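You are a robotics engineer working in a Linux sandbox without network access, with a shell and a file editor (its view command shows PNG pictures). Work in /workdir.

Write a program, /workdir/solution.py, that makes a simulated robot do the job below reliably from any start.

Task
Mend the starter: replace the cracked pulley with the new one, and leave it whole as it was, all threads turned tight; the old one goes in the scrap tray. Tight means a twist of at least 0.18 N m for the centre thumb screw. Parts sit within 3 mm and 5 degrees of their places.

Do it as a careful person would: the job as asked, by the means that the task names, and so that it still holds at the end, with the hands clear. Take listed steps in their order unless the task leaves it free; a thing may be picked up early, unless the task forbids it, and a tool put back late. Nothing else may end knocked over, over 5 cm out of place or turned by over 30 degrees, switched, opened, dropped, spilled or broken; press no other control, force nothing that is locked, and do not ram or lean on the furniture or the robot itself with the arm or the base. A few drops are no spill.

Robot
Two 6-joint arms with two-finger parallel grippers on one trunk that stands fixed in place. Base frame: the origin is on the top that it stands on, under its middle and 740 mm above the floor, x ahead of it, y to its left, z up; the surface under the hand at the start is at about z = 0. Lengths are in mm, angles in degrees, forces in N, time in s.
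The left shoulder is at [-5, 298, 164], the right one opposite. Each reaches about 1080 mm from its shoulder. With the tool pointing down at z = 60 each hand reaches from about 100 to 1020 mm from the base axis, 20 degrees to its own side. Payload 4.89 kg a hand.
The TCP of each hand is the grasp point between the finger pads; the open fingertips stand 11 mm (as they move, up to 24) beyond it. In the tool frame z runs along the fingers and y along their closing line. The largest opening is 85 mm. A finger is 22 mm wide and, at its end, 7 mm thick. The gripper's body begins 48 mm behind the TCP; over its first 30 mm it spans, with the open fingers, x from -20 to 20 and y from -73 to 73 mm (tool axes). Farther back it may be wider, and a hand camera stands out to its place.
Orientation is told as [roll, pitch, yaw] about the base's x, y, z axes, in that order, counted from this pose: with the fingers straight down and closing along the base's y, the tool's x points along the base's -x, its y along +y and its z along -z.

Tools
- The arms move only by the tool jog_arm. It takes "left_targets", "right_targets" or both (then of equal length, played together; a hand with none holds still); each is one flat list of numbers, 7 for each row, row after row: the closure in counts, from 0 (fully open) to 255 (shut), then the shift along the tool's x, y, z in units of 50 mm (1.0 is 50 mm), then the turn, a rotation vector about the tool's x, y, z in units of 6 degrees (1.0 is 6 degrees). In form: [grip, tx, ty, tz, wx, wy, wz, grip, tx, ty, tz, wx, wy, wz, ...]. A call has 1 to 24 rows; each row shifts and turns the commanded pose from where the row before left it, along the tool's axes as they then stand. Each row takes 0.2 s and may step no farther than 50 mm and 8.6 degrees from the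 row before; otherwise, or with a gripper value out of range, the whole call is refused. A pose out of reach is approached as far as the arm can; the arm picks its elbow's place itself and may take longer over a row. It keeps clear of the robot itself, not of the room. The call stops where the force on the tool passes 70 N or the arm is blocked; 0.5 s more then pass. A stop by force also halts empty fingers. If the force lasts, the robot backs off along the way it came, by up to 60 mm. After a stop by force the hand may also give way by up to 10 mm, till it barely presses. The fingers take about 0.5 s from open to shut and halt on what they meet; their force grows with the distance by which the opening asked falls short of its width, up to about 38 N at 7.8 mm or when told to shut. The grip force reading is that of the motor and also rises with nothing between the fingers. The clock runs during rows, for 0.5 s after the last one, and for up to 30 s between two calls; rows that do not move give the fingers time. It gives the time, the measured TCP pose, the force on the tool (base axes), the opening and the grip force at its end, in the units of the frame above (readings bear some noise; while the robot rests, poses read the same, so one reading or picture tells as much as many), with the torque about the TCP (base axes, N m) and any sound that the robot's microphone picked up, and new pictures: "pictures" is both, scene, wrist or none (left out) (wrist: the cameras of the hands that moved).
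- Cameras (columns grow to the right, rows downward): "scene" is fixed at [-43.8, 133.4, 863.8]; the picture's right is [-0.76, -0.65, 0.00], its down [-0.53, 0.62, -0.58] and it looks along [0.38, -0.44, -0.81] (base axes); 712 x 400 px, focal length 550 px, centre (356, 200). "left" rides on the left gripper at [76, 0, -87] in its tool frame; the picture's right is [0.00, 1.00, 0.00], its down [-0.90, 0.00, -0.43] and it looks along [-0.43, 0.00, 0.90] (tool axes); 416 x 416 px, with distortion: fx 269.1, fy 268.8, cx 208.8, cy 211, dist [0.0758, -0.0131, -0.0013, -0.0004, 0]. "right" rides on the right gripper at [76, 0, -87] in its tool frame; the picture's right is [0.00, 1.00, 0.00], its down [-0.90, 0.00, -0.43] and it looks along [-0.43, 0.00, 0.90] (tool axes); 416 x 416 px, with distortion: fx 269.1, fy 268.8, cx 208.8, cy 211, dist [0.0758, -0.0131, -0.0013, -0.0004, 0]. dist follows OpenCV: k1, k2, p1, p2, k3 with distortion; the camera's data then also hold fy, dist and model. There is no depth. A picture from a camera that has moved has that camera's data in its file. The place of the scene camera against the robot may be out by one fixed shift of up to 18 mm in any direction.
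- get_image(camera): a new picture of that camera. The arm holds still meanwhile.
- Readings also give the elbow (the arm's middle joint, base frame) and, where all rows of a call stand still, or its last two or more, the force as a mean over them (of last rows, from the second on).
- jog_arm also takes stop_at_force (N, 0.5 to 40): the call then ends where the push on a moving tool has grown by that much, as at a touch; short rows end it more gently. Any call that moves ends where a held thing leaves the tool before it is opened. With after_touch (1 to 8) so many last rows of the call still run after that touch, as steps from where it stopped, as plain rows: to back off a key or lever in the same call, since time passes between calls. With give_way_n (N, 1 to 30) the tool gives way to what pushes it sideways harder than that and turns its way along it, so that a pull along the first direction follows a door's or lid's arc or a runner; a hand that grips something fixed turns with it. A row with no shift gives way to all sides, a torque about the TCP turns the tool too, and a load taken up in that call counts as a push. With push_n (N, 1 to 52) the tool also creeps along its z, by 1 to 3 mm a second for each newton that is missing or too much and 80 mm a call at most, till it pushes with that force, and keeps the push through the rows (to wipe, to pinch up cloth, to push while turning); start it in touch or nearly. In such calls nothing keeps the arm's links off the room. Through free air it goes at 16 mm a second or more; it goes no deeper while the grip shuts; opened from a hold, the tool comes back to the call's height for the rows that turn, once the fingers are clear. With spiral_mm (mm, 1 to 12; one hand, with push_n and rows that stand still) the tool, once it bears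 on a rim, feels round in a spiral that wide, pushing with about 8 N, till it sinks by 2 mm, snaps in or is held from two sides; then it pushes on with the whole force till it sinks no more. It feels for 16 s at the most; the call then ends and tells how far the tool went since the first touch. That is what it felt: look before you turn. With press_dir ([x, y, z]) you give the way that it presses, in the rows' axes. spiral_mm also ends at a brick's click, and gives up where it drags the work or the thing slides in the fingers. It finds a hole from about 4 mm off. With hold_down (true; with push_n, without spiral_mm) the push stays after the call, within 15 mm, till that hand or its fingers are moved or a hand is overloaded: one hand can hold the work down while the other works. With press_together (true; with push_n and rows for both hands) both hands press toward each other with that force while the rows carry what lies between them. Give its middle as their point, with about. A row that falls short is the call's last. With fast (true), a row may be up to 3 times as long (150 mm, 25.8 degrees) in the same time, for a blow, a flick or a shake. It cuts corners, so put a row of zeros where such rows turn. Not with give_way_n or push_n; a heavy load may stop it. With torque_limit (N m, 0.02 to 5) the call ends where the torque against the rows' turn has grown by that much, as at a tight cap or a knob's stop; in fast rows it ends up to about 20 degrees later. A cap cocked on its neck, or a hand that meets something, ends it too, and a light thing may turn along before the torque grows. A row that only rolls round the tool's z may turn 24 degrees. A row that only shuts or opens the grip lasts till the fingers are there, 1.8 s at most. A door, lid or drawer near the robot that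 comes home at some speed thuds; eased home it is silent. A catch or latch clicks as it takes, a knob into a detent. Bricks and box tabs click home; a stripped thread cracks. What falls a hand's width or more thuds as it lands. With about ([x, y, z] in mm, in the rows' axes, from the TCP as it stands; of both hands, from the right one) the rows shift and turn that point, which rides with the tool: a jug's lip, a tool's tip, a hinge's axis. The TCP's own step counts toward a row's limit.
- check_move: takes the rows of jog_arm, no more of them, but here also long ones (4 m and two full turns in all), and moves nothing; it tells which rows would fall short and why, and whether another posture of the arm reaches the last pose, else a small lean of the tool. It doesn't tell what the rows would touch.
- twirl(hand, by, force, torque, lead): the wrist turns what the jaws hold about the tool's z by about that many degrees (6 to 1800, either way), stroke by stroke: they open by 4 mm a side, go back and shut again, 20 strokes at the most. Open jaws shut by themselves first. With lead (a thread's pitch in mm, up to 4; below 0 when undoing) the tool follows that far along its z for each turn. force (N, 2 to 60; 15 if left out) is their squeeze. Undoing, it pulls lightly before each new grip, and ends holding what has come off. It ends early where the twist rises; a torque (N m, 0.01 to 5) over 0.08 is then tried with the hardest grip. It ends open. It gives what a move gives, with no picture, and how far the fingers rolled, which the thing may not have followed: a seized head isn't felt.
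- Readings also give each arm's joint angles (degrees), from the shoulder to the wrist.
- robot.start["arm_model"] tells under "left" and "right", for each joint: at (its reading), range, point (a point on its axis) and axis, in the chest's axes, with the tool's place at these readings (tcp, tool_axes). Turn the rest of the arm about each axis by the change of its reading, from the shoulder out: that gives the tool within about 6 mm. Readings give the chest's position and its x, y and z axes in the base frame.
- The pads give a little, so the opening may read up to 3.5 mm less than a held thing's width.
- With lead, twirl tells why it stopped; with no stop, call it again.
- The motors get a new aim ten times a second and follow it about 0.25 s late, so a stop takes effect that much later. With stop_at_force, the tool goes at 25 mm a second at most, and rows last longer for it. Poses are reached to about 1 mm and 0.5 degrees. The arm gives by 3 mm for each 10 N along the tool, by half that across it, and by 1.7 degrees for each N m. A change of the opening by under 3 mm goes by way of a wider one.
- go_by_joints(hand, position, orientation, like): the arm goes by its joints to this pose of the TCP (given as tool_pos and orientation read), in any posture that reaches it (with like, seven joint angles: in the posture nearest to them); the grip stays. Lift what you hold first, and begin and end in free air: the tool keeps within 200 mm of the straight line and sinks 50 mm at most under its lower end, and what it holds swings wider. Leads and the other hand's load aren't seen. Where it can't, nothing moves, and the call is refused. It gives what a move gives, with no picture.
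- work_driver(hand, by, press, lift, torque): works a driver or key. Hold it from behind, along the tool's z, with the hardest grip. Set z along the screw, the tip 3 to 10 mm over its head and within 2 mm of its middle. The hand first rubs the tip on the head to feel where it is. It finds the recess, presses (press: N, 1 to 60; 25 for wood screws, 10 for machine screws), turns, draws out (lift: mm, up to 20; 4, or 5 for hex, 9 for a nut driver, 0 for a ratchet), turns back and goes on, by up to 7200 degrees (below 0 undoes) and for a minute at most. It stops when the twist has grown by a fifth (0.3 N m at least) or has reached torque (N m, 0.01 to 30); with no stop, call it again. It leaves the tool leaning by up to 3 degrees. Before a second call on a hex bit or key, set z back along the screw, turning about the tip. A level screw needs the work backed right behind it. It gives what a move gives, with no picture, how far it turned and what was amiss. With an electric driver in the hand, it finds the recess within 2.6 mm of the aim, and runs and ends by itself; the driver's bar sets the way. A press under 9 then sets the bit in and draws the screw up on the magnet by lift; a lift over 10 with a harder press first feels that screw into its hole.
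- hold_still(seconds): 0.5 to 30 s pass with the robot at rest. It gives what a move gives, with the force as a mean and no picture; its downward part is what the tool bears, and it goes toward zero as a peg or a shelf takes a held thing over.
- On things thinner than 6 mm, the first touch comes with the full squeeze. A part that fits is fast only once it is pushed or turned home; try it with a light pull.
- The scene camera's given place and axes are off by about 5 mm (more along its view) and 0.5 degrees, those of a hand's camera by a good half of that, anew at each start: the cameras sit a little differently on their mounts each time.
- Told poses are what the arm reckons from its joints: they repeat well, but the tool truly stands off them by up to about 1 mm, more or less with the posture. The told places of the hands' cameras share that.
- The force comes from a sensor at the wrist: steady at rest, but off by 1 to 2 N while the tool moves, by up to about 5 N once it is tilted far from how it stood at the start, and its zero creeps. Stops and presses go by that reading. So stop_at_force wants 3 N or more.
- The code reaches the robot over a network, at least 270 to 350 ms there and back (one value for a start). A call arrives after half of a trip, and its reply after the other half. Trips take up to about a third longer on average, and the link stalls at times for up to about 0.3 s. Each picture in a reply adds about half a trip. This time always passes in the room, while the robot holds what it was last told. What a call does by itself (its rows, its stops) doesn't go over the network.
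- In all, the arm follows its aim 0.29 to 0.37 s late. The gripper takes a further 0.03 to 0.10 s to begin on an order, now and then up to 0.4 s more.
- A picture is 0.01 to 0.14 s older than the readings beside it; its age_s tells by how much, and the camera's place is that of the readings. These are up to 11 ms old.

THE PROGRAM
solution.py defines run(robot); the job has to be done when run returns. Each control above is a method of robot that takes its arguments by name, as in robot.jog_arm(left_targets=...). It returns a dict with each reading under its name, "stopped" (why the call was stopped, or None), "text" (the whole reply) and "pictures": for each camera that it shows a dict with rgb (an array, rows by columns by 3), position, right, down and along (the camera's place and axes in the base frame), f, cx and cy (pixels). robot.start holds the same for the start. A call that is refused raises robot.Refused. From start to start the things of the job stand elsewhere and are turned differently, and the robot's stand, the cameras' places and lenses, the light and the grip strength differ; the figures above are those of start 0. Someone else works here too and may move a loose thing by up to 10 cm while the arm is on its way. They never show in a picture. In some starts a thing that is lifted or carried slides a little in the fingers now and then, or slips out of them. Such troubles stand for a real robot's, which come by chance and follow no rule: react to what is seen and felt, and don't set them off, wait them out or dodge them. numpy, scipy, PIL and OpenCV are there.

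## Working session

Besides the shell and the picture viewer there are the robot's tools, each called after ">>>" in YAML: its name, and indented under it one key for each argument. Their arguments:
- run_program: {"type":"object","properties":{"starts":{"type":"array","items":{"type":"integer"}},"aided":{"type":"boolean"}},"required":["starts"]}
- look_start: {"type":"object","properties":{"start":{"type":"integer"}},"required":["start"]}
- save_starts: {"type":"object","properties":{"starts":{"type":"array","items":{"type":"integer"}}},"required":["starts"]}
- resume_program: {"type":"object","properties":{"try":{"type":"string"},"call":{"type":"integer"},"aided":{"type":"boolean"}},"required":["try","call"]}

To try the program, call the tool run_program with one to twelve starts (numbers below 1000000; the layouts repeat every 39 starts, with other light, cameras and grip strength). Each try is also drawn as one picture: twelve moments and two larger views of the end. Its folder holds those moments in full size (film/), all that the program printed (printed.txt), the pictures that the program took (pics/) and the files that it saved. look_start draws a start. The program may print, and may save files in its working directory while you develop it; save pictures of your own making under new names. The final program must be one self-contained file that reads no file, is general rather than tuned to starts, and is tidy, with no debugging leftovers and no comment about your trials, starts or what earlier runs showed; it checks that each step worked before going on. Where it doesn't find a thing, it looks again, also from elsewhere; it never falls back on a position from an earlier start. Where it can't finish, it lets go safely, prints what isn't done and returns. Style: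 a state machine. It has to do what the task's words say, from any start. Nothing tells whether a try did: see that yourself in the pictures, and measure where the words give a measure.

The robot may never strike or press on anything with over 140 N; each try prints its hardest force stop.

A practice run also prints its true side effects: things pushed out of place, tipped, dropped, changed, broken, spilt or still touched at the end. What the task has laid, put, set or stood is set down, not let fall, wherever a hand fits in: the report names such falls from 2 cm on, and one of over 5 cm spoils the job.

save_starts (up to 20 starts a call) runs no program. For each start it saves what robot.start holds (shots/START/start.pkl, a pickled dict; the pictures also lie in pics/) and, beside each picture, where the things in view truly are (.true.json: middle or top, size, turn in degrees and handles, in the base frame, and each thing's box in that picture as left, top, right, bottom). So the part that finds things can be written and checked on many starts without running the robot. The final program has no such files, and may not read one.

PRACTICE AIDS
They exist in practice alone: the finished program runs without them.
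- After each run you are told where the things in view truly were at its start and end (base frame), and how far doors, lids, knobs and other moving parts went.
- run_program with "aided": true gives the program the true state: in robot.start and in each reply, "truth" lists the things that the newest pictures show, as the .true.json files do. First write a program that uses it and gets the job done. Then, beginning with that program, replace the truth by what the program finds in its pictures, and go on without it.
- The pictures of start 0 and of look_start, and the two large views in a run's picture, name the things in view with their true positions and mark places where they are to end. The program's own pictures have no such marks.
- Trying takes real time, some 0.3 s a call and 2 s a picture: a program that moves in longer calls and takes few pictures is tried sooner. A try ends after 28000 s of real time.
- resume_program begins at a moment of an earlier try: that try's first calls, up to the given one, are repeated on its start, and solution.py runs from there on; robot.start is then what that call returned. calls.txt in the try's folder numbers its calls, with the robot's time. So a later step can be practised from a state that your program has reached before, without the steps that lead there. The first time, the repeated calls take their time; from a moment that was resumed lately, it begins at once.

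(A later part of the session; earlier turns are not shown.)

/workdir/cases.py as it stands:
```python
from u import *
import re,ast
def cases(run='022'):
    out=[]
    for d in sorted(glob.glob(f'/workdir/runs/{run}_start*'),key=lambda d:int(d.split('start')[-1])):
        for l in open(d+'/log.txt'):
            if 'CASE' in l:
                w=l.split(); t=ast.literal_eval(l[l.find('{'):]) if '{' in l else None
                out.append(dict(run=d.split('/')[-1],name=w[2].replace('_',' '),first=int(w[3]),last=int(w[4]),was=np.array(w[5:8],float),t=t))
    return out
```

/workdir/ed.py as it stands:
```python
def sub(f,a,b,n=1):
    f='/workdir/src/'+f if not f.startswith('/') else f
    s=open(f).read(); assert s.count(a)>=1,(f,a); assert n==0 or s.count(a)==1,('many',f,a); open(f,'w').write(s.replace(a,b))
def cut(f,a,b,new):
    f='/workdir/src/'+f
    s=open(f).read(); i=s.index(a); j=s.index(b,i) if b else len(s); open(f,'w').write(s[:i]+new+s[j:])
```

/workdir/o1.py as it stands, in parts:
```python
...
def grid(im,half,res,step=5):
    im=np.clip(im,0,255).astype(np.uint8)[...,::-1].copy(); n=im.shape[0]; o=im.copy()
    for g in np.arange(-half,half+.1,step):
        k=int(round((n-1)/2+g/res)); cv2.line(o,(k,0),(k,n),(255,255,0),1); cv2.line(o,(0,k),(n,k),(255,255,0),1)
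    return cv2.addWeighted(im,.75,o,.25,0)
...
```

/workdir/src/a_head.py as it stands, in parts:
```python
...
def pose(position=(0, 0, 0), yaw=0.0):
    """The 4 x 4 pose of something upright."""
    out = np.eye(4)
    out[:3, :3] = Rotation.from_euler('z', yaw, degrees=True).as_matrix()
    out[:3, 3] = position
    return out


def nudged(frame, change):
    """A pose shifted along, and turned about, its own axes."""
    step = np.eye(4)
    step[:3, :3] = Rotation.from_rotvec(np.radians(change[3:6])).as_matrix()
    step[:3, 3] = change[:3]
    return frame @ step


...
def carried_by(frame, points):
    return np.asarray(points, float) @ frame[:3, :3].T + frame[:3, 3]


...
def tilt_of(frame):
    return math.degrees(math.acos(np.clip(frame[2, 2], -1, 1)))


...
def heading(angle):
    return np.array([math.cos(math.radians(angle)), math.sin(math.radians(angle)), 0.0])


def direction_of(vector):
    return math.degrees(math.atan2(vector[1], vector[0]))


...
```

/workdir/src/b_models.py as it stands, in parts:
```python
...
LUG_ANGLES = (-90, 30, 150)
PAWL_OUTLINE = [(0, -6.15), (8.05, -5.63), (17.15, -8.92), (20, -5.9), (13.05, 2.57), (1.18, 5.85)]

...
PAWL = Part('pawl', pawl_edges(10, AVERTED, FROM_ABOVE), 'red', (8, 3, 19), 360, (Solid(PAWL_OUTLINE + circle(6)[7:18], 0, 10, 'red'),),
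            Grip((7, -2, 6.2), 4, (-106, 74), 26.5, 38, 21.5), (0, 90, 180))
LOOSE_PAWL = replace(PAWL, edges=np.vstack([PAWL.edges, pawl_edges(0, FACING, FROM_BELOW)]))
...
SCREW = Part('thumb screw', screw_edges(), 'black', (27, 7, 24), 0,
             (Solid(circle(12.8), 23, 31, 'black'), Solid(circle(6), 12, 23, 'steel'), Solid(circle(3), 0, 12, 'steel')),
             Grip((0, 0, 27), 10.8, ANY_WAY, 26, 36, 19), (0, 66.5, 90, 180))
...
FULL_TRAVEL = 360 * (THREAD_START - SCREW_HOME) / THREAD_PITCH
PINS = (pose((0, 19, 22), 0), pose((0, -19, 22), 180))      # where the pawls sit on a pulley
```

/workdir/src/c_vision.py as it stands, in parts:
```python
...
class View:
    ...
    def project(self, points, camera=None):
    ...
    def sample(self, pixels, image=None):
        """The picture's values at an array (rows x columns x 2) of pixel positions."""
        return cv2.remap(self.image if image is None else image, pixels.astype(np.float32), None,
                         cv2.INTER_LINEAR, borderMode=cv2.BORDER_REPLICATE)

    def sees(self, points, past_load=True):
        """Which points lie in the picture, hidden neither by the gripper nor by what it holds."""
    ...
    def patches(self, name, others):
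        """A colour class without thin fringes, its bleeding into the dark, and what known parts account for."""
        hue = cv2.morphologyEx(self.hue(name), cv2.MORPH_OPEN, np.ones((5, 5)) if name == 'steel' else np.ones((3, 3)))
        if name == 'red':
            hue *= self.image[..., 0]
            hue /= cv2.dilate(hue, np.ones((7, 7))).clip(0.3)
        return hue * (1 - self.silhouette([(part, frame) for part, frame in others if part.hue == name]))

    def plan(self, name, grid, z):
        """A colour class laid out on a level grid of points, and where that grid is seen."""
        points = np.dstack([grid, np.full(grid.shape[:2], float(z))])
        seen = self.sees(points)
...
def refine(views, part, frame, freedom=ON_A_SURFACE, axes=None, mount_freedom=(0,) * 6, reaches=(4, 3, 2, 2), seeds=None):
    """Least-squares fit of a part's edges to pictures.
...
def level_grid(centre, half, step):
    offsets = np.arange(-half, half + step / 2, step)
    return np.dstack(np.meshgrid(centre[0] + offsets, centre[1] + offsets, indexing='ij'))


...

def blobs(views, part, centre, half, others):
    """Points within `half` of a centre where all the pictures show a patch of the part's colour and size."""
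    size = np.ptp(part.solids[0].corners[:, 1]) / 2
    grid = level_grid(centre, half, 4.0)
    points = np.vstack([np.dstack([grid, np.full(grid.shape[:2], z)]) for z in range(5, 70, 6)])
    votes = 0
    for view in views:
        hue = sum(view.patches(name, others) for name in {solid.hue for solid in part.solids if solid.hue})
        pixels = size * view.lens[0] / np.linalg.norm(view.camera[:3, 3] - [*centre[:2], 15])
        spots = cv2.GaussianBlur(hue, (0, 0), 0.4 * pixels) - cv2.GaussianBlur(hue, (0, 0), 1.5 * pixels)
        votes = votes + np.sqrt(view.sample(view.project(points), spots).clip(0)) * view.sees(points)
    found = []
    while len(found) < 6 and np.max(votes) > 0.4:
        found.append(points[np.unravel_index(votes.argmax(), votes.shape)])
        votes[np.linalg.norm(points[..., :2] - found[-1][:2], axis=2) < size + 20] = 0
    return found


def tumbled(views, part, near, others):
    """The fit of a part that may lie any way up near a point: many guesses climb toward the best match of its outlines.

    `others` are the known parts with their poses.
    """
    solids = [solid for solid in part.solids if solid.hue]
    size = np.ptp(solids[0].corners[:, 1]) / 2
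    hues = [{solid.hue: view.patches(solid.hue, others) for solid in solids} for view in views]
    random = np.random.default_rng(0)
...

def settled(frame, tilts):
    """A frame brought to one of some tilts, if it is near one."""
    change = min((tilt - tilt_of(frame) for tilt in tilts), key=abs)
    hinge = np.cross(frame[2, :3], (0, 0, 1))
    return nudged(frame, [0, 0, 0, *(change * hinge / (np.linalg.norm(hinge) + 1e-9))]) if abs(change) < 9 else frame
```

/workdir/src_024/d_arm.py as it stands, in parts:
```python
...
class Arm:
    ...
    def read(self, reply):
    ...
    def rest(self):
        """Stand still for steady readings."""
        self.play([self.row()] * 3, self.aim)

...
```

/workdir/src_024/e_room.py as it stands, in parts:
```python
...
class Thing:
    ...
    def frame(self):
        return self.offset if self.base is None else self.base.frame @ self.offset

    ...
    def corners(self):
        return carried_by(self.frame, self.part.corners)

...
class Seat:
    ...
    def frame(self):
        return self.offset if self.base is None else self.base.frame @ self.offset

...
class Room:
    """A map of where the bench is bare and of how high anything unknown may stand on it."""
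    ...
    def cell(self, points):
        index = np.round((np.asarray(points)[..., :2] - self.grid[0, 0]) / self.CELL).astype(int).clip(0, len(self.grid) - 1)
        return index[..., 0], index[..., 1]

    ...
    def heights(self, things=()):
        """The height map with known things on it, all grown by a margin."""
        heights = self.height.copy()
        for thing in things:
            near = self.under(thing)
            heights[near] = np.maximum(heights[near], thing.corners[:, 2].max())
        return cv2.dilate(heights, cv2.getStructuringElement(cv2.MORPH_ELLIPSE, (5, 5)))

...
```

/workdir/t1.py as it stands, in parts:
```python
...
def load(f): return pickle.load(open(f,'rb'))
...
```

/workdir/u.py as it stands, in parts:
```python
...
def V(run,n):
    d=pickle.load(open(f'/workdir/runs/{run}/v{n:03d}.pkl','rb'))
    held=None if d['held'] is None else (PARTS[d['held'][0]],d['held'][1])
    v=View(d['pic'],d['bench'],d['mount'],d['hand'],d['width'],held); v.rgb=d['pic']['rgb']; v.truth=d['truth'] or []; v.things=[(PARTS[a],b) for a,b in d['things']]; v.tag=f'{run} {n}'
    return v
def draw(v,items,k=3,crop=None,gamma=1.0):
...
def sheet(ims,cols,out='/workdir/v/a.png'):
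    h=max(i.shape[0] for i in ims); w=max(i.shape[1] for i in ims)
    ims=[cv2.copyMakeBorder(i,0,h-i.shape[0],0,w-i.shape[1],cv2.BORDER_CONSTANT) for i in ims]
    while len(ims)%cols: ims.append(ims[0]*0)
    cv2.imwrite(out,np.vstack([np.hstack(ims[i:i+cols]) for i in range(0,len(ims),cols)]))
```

View /workdir/v/a.png

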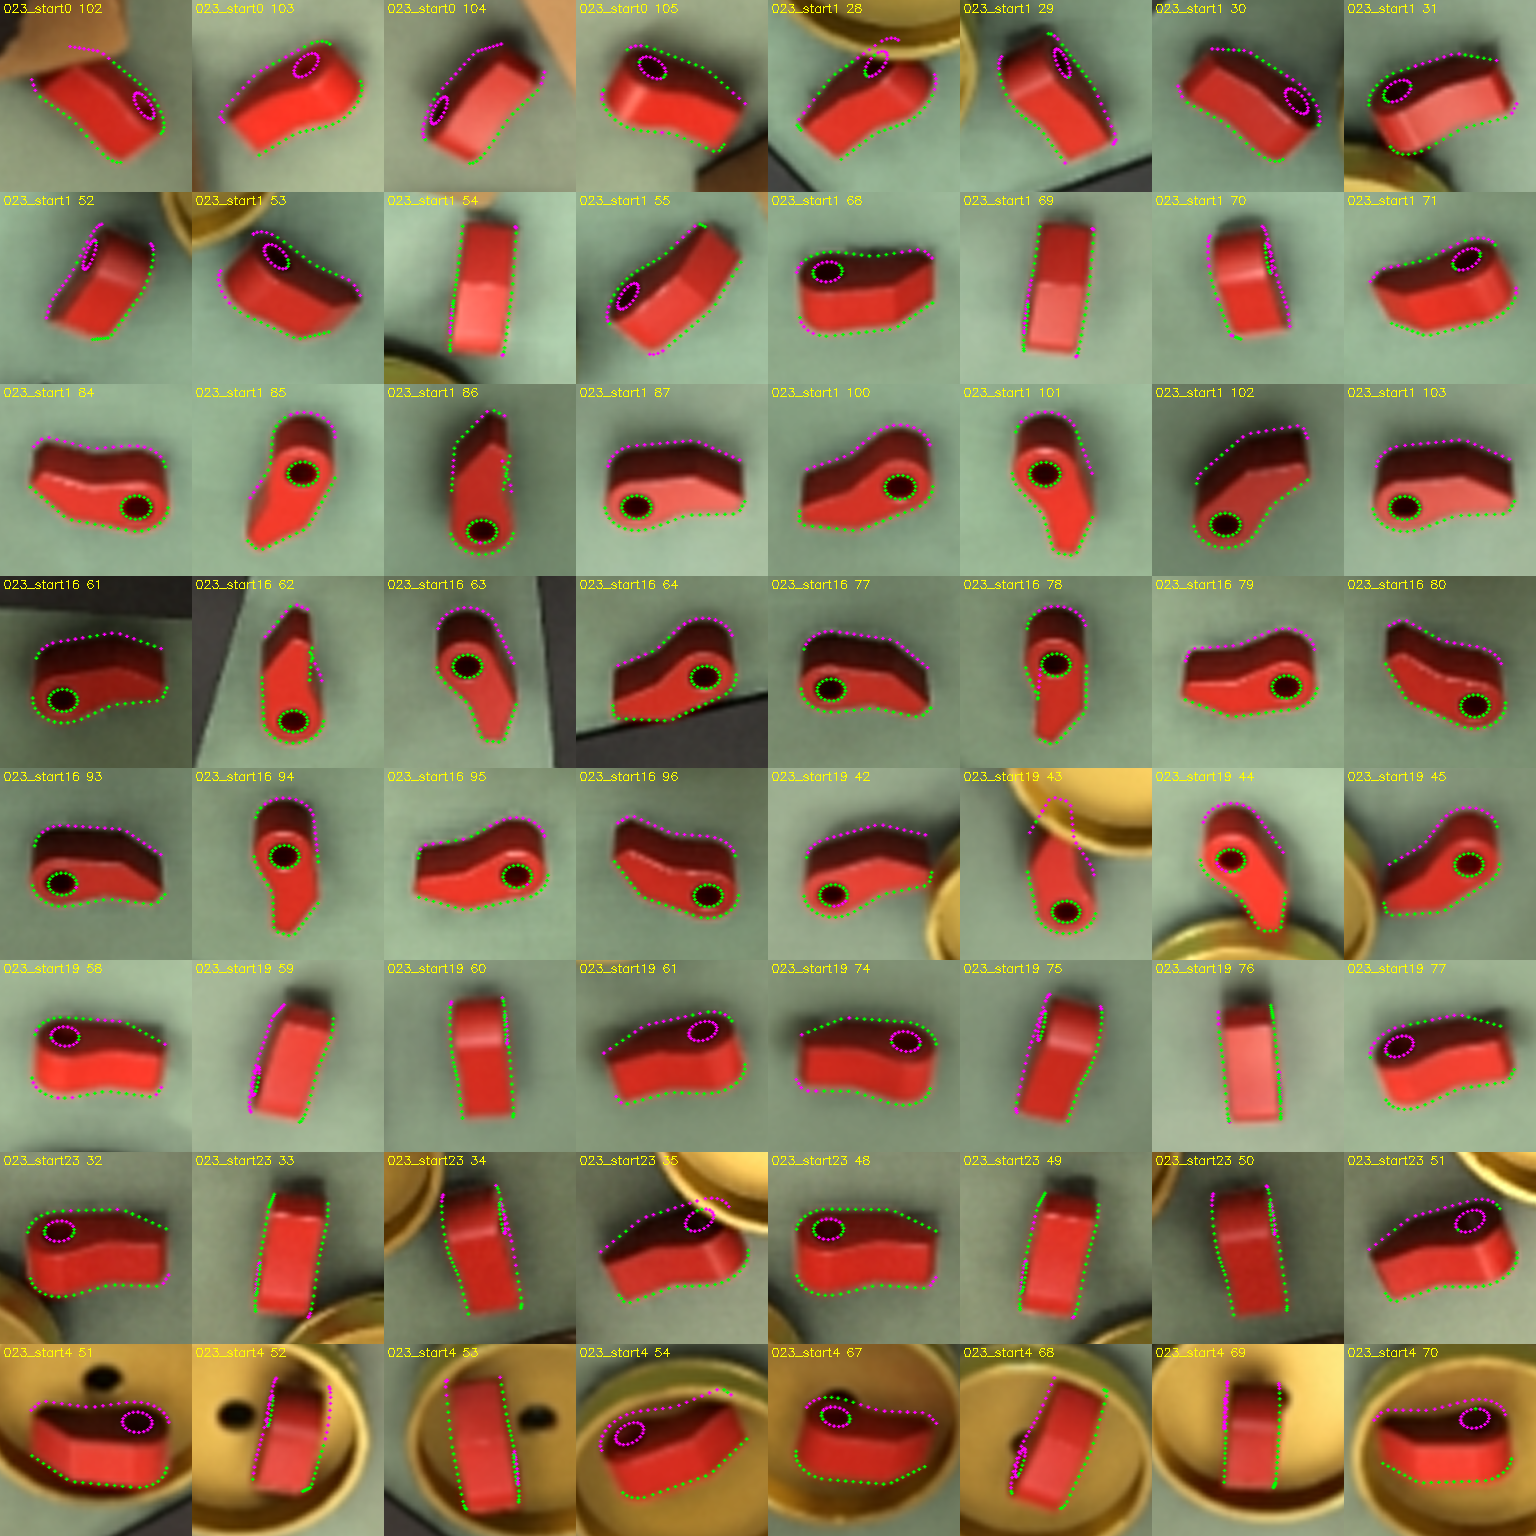

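```bash
cd /workdir && cat > /tmp/e.py <<'E'
import sys; sys.path.insert(0,'/workdir')
from ed import *
sub('b_models.py',"PAWL_OUTLINE = [","PAWL_SLANT = -16      # of its length against its x axis\nPAWL_OUTLINE = [")
sub('b_models.py',"4, (-106, 74), 26.5, 38, 21.5), (0, 90, 180))","4, (PAWL_SLANT - 90, PAWL_SLANT + 90), 26.5, 38, 21.5))")
sub('b_models.py',"PINS = (","PAWL_RESTS = ((0, 14), (180, 14), (90, 9.4), (-90, 15.4))    # on its faces and on its edges: turns about x, then z\nPINS = (")
cut('c_vision.py','def blobs(','def tumbled(','''def blobs(views, part, grid, allowed, others):
    """Points over the allowed cells of a grid where the pictures agree on a patch of the part's colour and size."""
    size = np.ptp(part.solids[0].corners[:, 1]) / 2
    points = np.vstack([np.dstack([grid, np.full(grid.shape[:2], z)]) for z in range(5, 70, 6)])
    votes, voters = np.zeros(points.shape[:2]), 1.5
    for view in views:
        hue = sum(view.patches(name, others) for name in {solid.hue for solid in part.solids if solid.hue})
        pixels = size * view.lens[0] / (1.1 * view.camera[2, 3] - 15)
        spots = cv2.GaussianBlur(hue, (0, 0), 0.4 * pixels) - cv2.GaussianBlur(hue, (0, 0), 1.5 * pixels)
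        seen = view.sees(points)
        votes, voters = votes + np.sqrt(view.sample(view.project(points), spots).clip(0)) * seen, voters + seen
    votes *= np.tile(allowed, (len(points) // len(grid), 1)) / voters
    found = []
    while len(found) < 10 and votes.max() > 0.12:
        found.append(points[np.unravel_index(votes.argmax(), votes.shape)])
        votes[np.linalg.norm(points[..., :2] - found[-1][:2], axis=2) < size + 20] = 0
    return found


''')
sub('c_vision.py','def settled(frame, tilts):','''def pawl_at_rest(views, frame):
    """A pawl's outline tells little more than which way it is long, so its edges are tried in each way that it can rest."""
    along = direction_of(frame[:3, :3] @ heading(PAWL_SLANT))
    fits = []
    for (roll, turn), end in product(PAWL_RESTS, (0, 180)):
        axes = pose(carried_by(frame, PAWL.middle), along + end)
        guess = nudged(nudged(axes, [0, 0, 0, roll, 0, 0]) @ pose(yaw=turn), [*-PAWL.middle, 0, 0, 0])
        fits.append(refine(views, LOOSE_PAWL, guess, (3, 3, 3, 0, 0, 15), axes, reaches=(5, 4, 3, 2, 2)))
    best = max(fits, key=lambda fit: fit.quality)
    return best.frame if best.quality > 0.36 else frame


def settled(frame, tilts):''')
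E
python /tmp/e.py
cat > sw.py <<'E'
from u import *
exec(open('/workdir/src/d_arm.py').read()); exec(open('/workdir/src/e_room.py').read())
def go(run,ns,part,centre,half):
    vs=[V(run,n) for n in ns]; room=Room(); room.bare,room.height=pickle.load(open(f'/workdir/runs/{run}/room.pkl','rb'))
    others=vs[0].things; grid=level_grid(centre,half,4.0); t0=time.time()
    pts=blobs(vs,part,grid,room.heights()[room.cell(grid)]<120,others); t1=time.time()
    print(run,ns,'%.1fs'%(t1-t0),[ (t['centre'],t['tilt']) for v in vs for t in v.truth if 'thumb screw' in t['name']][:1])
    for p in pts:
        s=[v for v in vs if v.sees(p)]; f=tumbled(s,part,p,others); print('  ',p,len(s),'q%.2f'%f.quality,carried_by(f.frame,part.middle),'%.0f'%tilt_of(f.frame))
    print('  %.1fs'%(time.time()-t1))
    return vs
if __name__=='__main__':
    go('023_start0',range(9,13),SCREW,(330,-300),170)
    vs=go('023_start7',range(43,51),SCREW,(330,-280),450)
    sheet([draw(v,[],k=1) for v in vs],4)
E
grep -n "look\|TUMBLE\|STATE" runs/023_start7/log.txt | sed -n 20,100p | sed 's/  */ /g' | cut -c1-110 | awk '{printf "%s | ", $0} END{print ""}' | cut -c1-3500; grep -n "look\|TUMBLE\|STATE" runs/023_start0/log.txt | sed -n 12,36p | sed 's/  */ /g' | cut -c1-140
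```

```text
81: 187.5 look 14 left [ 307.5 -263.1 200.2 0.2 -0. -13.6] | 82: 187.5 TUMBLE thumb_screw 11 14 374.0 -408.0 5.0 q0.22 [ 377.7 -403.6 14.5] tilt 180 ERR [ -53.3 -446.6 1.5 | 83: 187.5 TUMBLE thumb_screw 11 14 378.0 -232.0 5.0 q0.25 [ 389.5 -234.9 17.3] tilt 120 ERR [ -41.5 -277.9 4.3 | 84: 187.5 TUMBLE thumb_screw 11 14 378.0 -280.0 5.0 q0.31 [ 370.5 -298.4 7.2] tilt 67 ERR [ -60.5 -341.4 -5.8] | 85: 187.5 TUMBLE thumb_screw 11 14 234.0 -232.0 5.0 q0.19 [ 240.5 -221.5 17.3] tilt 120 ERR [-190.5 -264.5 4.3 | 86: 187.5 TUMBLE thumb_screw 11 14 310.0 -392.0 23.0 q0.29 [ 328.3 -372.3 25.5] tilt 78 ERR [-102.7 -415.3 12. | 87: 187.5 TUMBLE thumb_screw 11 14 378.0 -368.0 11.0 q0.30 [ 369.4 -349.9 10.3] tilt 56 ERR [ -61.6 -392.9 -2. | 89: 206.6 look 15 left [ 314. -280.4 87.4 0.1 -0.2 -13.6] | 91: 211.1 look 16 left [ 386.1 -226.5 87.1 0.3 -0.2 -93.4] | 93: 217.5 look 17 left [ 353.3 -360.5 87.3 -0.3 -0.3 66.6] | 96: 229.2 look 18 left [ 439.9 -334.9 86.2 -0. 0.2 -213.6] | 97: 229.2 TUMBLE thumb_screw 15 18 381.0 -296.0 12.0 q0.33 [ 387.9 -278.2 18.2] tilt 126 ERR [ -43.1 -321.2 5. | 99: 237.7 look 19 left [ 427.4 -302.1 91.3 0.3 0.2 -133.7] | 101: 243.0 look 20 left [ 337.1 -296.3 91.8 0.1 -0.1 -53.6] | 103: 246.4 look 21 left [ 310.6 -336.2 91.7 -0.2 0.2 -13.6] | 105: 252.5 look 22 left [ 398.5 -419.8 91.7 -0.1 0.3 106.4] | 106: 252.5 TUMBLE thumb_screw 19 22 378.0 -353.0 17.0 q0.27 [ 387.1 -367.2 18.3] tilt 131 ERR [ -43.9 -410.2 5 | 109: 266.6 look 23 left [ 399. -375.8 102.7 0.1 0.1 -173.5] | 111: 271.6 look 24 left [ 333.6 -314.4 102.4 0. 0.1 -93.6] | 113: 275.1 look 25 left [ 288.3 -327.2 102.9 0.1 -0. -53.8] | 114: 275.1 TUMBLE thumb_screw 23 25 329.0 -384.0 28.0 q0.39 [ 327.2 -373.3 23.2] tilt 67 ERR [-103.8 -416.3 10 | 117: 275.1 STATE right_fallen | 126: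 294.2 STATE find_fallen | 128: 300.6 look 26 left [ 265.4 -410.2 103.5 -0.1 -0.1 22.3] | 130: 306.9 look 27 left [ 338.9 -314. 102.7 -0.2 -0.2 -97.6] | 132: 310.4 look 28 left [ 292.4 -324.6 103. 0.2 -0.1 -57.6] | 133: 310.4 TUMBLE thumb_screw 26 28 329.0 -384.0 28.0 q0.36 [ 314. -398.9 29.9] tilt 152 ERR [-117. -441.9 16. | 136: 310.4 STATE right_fallen | 144: 324.6 STATE find_fallen | 146: 327.6 look 29 left [ 316.8 -323.9 95.1 0. 0.1 -92. ] | 148: 332.0 look 30 left [ 384.2 -383.5 94.4 -0.4 0.2 -172. ] | 150: 338.5 look 31 left [ 246.9 -378.9 95.2 0. -0.2 -11.9] | 152: 344.0 look 32 left [ 361.6 -341.5 94.7 -0.3 -0.1 -131.8] | 153: 344.0 TUMBLE thumb_screw 29 32 314.0 -394.0 20.0 q0.27 [ 327. -398.2 26.2] tilt 90 ERR [-104. -441.2 13.2 | 155: 349.8 look 33 left [ 334.8 -370.7 200.2 -0.1 -0.2 -131.7] | 157: 354.3 look 34 left [ 296. -370.6 199.9 0. -0.2 -52. ] | 159: 359.8 look 35 left [ 344.5 -389. 200.1 -0.1 0.1 -171.8] | 161: 364.2 look 36 left [ 315.2 -363.7 200.2 0.1 -0.1 -91.8] | 162: 364.2 TUMBLE thumb_screw 33 36 380.0 -408.0 5.0 q0.26 [ 377.6 -405. 15.6] tilt 180 ERR [ -53.4 -448. 2.6] | 163: 364.2 TUMBLE thumb_screw 33 36 380.0 -360.0 5.0 q0.31 [ 391.3 -342.7 16.7] tilt 115 ERR [ -39.7 -385.7 3. | 164: 364.2 TUMBLE thumb_screw 33 36 236.0 -340.0 5.0 q0.29 [ 245.5 -345.7 25.7] tilt 90 ERR [-185.5 -388.7 12. | 165: 364.2 TUMBLE thumb_screw 33 36 348.0 -388.0 59.0 q0.26 [ 367. -403.6 20.6] tilt 49 ERR [ -64. -446.6 7.6] | 166: 364.2 TUMBLE thumb_screw 33 36 380.0 -288.0 11.0 q0.33 [ 390.9 -292.8 16.9] tilt 117 ERR [ -40.1 -335.8 3 | 167: 364.2 TUMBLE thumb_screw 33 36 236.0 -408.0 5.0 q0.30 [ 243.1 -419.7 17.3] tilt 120 ERR [-187.9 -462.7 4. | 169: 382.7 look 37 left [ 383
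28: 45.5 look 9 left [ 266.2 -394.8 106. 0. -0.1 63.1]
32: 45.5 STATE undo_screw
36: 54.8 look 10 left [ 265.5 -394.7 121.3 -0.2 -0.1 -149.7]
66: 155.8 STATE stow_screw
71: 160.2 STATE find_fallen
73: 163.5 look 11 left [ 338.8 -279.5 199.7 -0. 0.2 -177.8]
76: 173.7 look 12 left [ 315.7 -309.6 199.8 0. 0.3 102.4]
79: 181.8 look 13 left [ 313.3 -251.5 200.1 -0.1 -0.1 -97.7]
81: 186.2 look 14 left [ 280.4 -271.5 199.8 -0. 0. -17.7]
82: 186.2 TUMBLE thumb_screw 11 14 322.0 -239.0 29.0 q0.49 [ 316.5 -240.1 32.5] tilt 141 ERR [-7.5 0.9 16.5] {'centre': [324.0, -241.0, 16.0
83: 186.2 TUMBLE thumb_screw 11 14 330.0 -367.0 5.0 q0.30 [ 342.5 -378.1 15.1] tilt 106 ERR [ 18.5 -137.1 -0.9] {'centre': [324.0, -241.0, 1
84: 186.2 TUMBLE thumb_screw 11 14 330.0 -443.0 5.0 q0.33 [ 342.1 -437.4 15.6] tilt 109 ERR [ 18.1 -196.4 -0.4] {'centre': [324.0, -241.0, 1
85: 186.2 TUMBLE thumb_screw 11 14 450.0 -367.0 11.0 q0.51 [ 452.4 -362.4 23.6] tilt 66 ERR [ 128.4 -121.4 7.6] {'centre': [324.0, -241.0, 1
86: 186.2 TUMBLE thumb_screw 11 14 182.0 -307.0 5.0 q0.21 [ 174.6 -279.1 18.3] tilt 130 ERR [-149.4 -38.1 2.3] {'centre': [324.0, -241.0, 16
87: 186.2 TUMBLE thumb_screw 11 14 326.0 -283.0 5.0 q0.28 [ 325.9 -288.8 7.2] tilt 67 ERR [ 1.9 -47.8 -8.8] {'centre': [324.0, -241.0, 16.0]
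89: 203.8 look 15 left [ 388.8 -351.3 102.9 -0. 0. -17.7]
91: 208.9 look 16 left [ 417.9 -313.2 103.7 0.2 -0.2 -57.9]
92: 208.9 TUMBLE thumb_screw 15 16 455.0 -373.0 28.0 q0.57 [ 452.6 -362.8 23.1] tilt 55 ERR [ 128.6 -121.8 7.1] {'centre': [324.0, -241.0, 1
95: 208.9 STATE right_fallen
103: 225.7 STATE find_fallen
106: 236.3 look 17 left [ 417.6 -313.5 105.3 -0.2 -0.1 -56.5]
108: 241.6 look 18 left [282.4 60.9 329.9 -0.1 -0.3 -90.1]
110: 244.7 look 19 left [ 281.4 -119.3 329.6 -0.1 0. -90. ]
112: 247.8 look 20 left [ 280.6 -299. 329.8 -0.1 0. -90. ]
114: 251.2 look 21 left [ 470.7 -259.9 330.2 -0.1 0. -90. ]
```

```bash
cd /workdir && sed -i 's/range(9,13),SCREW,(330,-300)/range(11,15),SCREW,(310,-290)/; s/range(43,51)/range(int(sys.argv[1]),int(sys.argv[2]))/' sw.py && grep "look .* 3[23][09]\.[0-9] " runs/023_start7/log.txt | awk '{printf "%s ",$3}'; echo; python sw.py 49 57
```

```text
1 2 4 44 48 49 50 51 52 53 54 82 83 84 85 86 87 88 
023_start0 range(11, 15) 0.2s [([324.0, -241.0, 16.0], 0)]
   [ 324. -240.   29.] 4 q0.49 [ 323.86 -239.2    23.43] 140
   [ 328. -364.    5.] 4 q0.31 [ 331.73 -380.88   11.88] 106
   [ 332. -440.    5.] 4 q0.33 [ 331.34 -438.89   11.86] 109
   [ 328. -280.    5.] 4 q0.28 [ 325.72 -278.32   11.94] 67
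   [ 184. -308.    5.] 4 q0.21 [ 186.43 -281.78    5.39] 166
   [ 212. -424.   35.] 3 q0.32 [ 212.9  -432.28   26.4 ] 55
   [ 448. -352.   11.] 4 q0.43 [ 440.7  -348.27   13.11] 121
   [ 332. -404.   29.] 3 q0.41 [ 331.81 -395.73   13.13] 105
   [ 224. -280.    5.] 4 q0.22 [ 230.09 -279.13   11.82] 116
   [ 184. -396.    5.] 4 q0.31 [ 181.74 -414.63   11.94] 122
  27.1s
023_start7 range(49, 57) 1.1s [([431.0, 43.0, 13.0], 90)]
   [ 380. -230.    5.] 6 q0.29 [ 383.18 -231.04   11.81] 67
   [ 376. -402.    5.] 3 q0.30 [ 378.06 -401.98    6.75] 160
   [ 380. -290.    5.] 7 q0.32 [ 382.82 -307.73   11.88] 101
   [ 312. -398.   17.] 4 q0.29 [ 334.08 -390.26   29.13] 168
   [ 344. -230.    5.] 7 q0.21 [ 336.18 -249.18   15.95] 67
   [ 380. -362.   11.] 5 q0.30 [ 383.12 -341.31   12.12] 103
   [ 232. -226.    5.] 5 q0.30 [ 237.52 -226.22   11.71] 90
   [ 344. -410.    5.] 4 q0.28 [ 333.2  -391.08   27.04] 162
   [ 308. -230.    5.] 6 q0.21 [ 317.9  -225.59   11.35] 90
   [ 276. -398.    5.] 4 q0.21 [ 293.08 -394.5    18.92] 66
  38.3s
```

```bash
cd /workdir && python - <<'E'
from cases import *
for c in cases():
    if 'screw' in c['name']: print(c['run'],c['first'],c['last'],c['was'],c['t'] and (c['t']['centre'],c['t']['tilt']))
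E
grep -A1 "TUMBLE thumb" runs/023_start*/log.txt | grep -B1 "NOTE ready" | grep TUMB | grep -v start7 | sed 's/  */ /g' | cut -c1-190
```

```text
022_start1 11 15 [ 379. -220.   51.] ([357.0, -220.0, 16.0], 180)
022_start4 11 15 [ 394. -180.   46.] ([397.0, -174.0, 29.0], 64)
022_start7 11 15 [ 343. -256.   62.] ([421.0, -185.0, 16.0], 180)
022_start13 11 15 [ 329. -289.   62.] ([315.0, -320.0, 56.0], 0)
022_start14 11 15 [ 336. -323.   63.] ([316.0, -370.0, 56.0], 0)
022_start15 11 15 [ 335. -203.   49.] ([351.0, -225.0, 16.0], 180)
022_start18 11 15 [ 332. -276.   62.] ([314.0, -320.0, 56.0], 0)
022_start19 11 15 [ 366. -240.   55.] ([296.0, -265.0, 18.0], 167)
022_start21 11 15 [ 393. -131.   47.] ([405.0, -126.0, 27.0], 58)
022_start23 11 15 [ 390. -134.   72.] ([389.0, -137.0, 36.0], 0)
runs/023_start0/log.txt: 208.9 TUMBLE thumb_screw 15 16 455.0 -373.0 28.0 q0.57 [ 452.6 -362.8 23.1] tilt 55 ERR [ 128.6 -121.8 7.1] {'centre': [324.0, -241.0, 16.0], 'tilt': 0}
runs/023_start0/log.txt: 306.7 TUMBLE thumb_screw 25 28 324.0 -241.0 28.0 q0.47 [ 319.8 -239.6 17.9] tilt 19 ERR [-4.2 1.4 1.9] {'centre': [324.0, -241.0, 16.0], 'tilt': 0}
runs/023_start0/log.txt: 356.1 TUMBLE thumb_screw 29 32 275.0 -230.0 27.0 q0.68 [ 277.1 -229.6 7.5] tilt 67 ERR [ 2.1 0.4 -1.5] {'centre': [275.0, -230.0, 9.0], 'tilt': 64}
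runs/023_start0/log.txt: 405.9 TUMBLE thumb_screw 33 36 275.0 -230.0 27.0 q0.47 [ 270.2 -232.3 19.1] tilt 29 ERR [-5.8 -2.3 3.1] {'centre': [276.0, -230.0, 16.0], 'tilt': 0}
runs/023_start0/log.txt: 446.4 TUMBLE thumb_screw 37 40 270.0 -230.0 26.0 q0.64 [ 279.2 -224.5 7.5] tilt 67 ERR [ 2.2 1.5 -1.5] {'centre': [277.0, -226.0, 9.0], 'tilt': 64}
runs/023_start0/log.txt: 489.6 TUMBLE thumb_screw 41 44 276.0 -230.0 27.0 q0.47 [ 271. -231.9 19.3] tilt 28 ERR [-6. -1.9 3.3] {'centre': [277.0, -230.0, 16.0], 'tilt': 0}
runs/023_start0/log.txt: 530.1 TUMBLE thumb_screw 45 48 270.0 -230.0 27.0 q0.58 [ 276.6 -222.7 11.7] tilt 90 ERR [2.6 4.3 2.7] {'centre': [274.0, -227.0, 9.0], 'tilt': 64}
runs/023_start0/log.txt: 575.7 TUMBLE thumb_screw 49 52 271.0 -220.0 23.0 q0.62 [ 273.3 -217.9 7.5] tilt 67 ERR [ 0.3 -0.9 -1.5] {'centre': [273.0, -217.0, 9.0], 'tilt': 64}
runs/023_start0/log.txt: 624.4 TUMBLE thumb_screw 53 56 270.0 -230.0 26.0 q0.47 [ 264.6 -229.9 17.9] tilt 20 ERR [-4.4 1.1 1.9] {'centre': [269.0, -231.0, 16.0], 'tilt': 0}
runs/023_start0/log.txt: 642.7 TUMBLE thumb_screw 57 60 268.0 -231.0 29.0 q0.47 [ 268.1 -229.1 14.5] tilt 0 ERR [-0.9 1.9 -1.5] {'centre': [269.0, -231.0, 16.0], 'tilt': 0}
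```

```bash
cd /workdir && cat > /tmp/e.py <<'E'
import sys; sys.path.insert(0,'/workdir')
from ed import *
sub('c_vision.py','''        """A colour class without thin fringes, its bleeding into the dark, and what known parts account for."""
''','''        """A colour class without thin fringes, its bleeding into the dark, the mat, and what known parts account for."""
''')
sub('c_vision.py','''            hue /= cv2.dilate(hue, np.ones((7, 7))).clip(0.3)
''','''            hue /= cv2.dilate(hue, np.ones((7, 7))).clip(0.3)
        if name == 'black':
            _, areas, stats, _ = cv2.connectedComponentsWithStats((hue > 0.3).astype(np.uint8))
            wide = (areas > 0) & (stats[areas, cv2.CC_STAT_AREA] > (42 * self.lens[0] / (self.camera[2, 3] - 25)) ** 2)
            hue *= 1 - cv2.dilate(wide.astype(np.uint8), np.ones((5, 5)))
''')
E
python /tmp/e.py; python sw.py 48 55
```

```text
023_start0 range(11, 15) 0.2s [([324.0, -241.0, 16.0], 0)]
   [ 324. -240.   29.] 4 q0.48 [ 323.83 -239.4    23.59] 141
   [ 448. -352.   11.] 4 q0.44 [ 440.87 -345.1    12.47] 119
   [ 192. -172.    5.] 4 q0.34 [ 175.97 -166.47   12.22] 81
   [ 220. -212.   17.] 4 q0.35 [ 214.18 -187.08   12.58] 67
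   [ 172. -252.   11.] 4 q0.27 [ 151.6  -248.35   11.7 ] 90
   [ 448. -388.   11.] 3 q0.41 [ 447.94 -367.85   16.44] 90
   [ 204. -244.   23.] 4 q0.33 [ 202.71 -243.07   13.92] 90
   [ 456. -220.   29.] 4 q0.36 [ 460.94 -226.41   11.95] 67
   [ 140. -236.    5.] 3 q0.31 [ 147.86 -232.08   25.55] 66
   [ 452. -276.   23.] 4 q0.33 [ 455.78 -278.62   11.96] 67
  32.3s
023_start7 range(48, 55) 0.8s [([431.0, 43.0, 13.0], 90)]
   [428.  46.  17.] 2 q0.65 [423.95  42.8   15.48] 108
   [ 176. -146.    5.] 5 q0.35 [ 171.99 -153.51   13.13] 90
   [ 144. -162.    5.] 5 q0.33 [ 162.37 -159.2    11.75] 90
   [ 112. -150.    5.] 5 q0.32 [ 126.3  -158.84   11.85] 90
   [124. -82.  17.] 4 q0.35 [118.62 -82.76  16.73] 90
   [ 188. -114.   17.] 4 q0.41 [ 189.65 -127.16   16.54] 80
   [168. -82.  11.] 4 q0.38 [178.23 -87.23  11.86] 67
   [ 104. -110.    5.] 4 q0.35 [ 102.2  -109.08   13.24] 90
   [ 528. -106.   29.] 3 q0.46 [ 526.06 -108.77   12.87] 67
   [  0. -42.  41.] 3 q0.22 [ -1.   -47.72  50.13] 162
  30.5s
```

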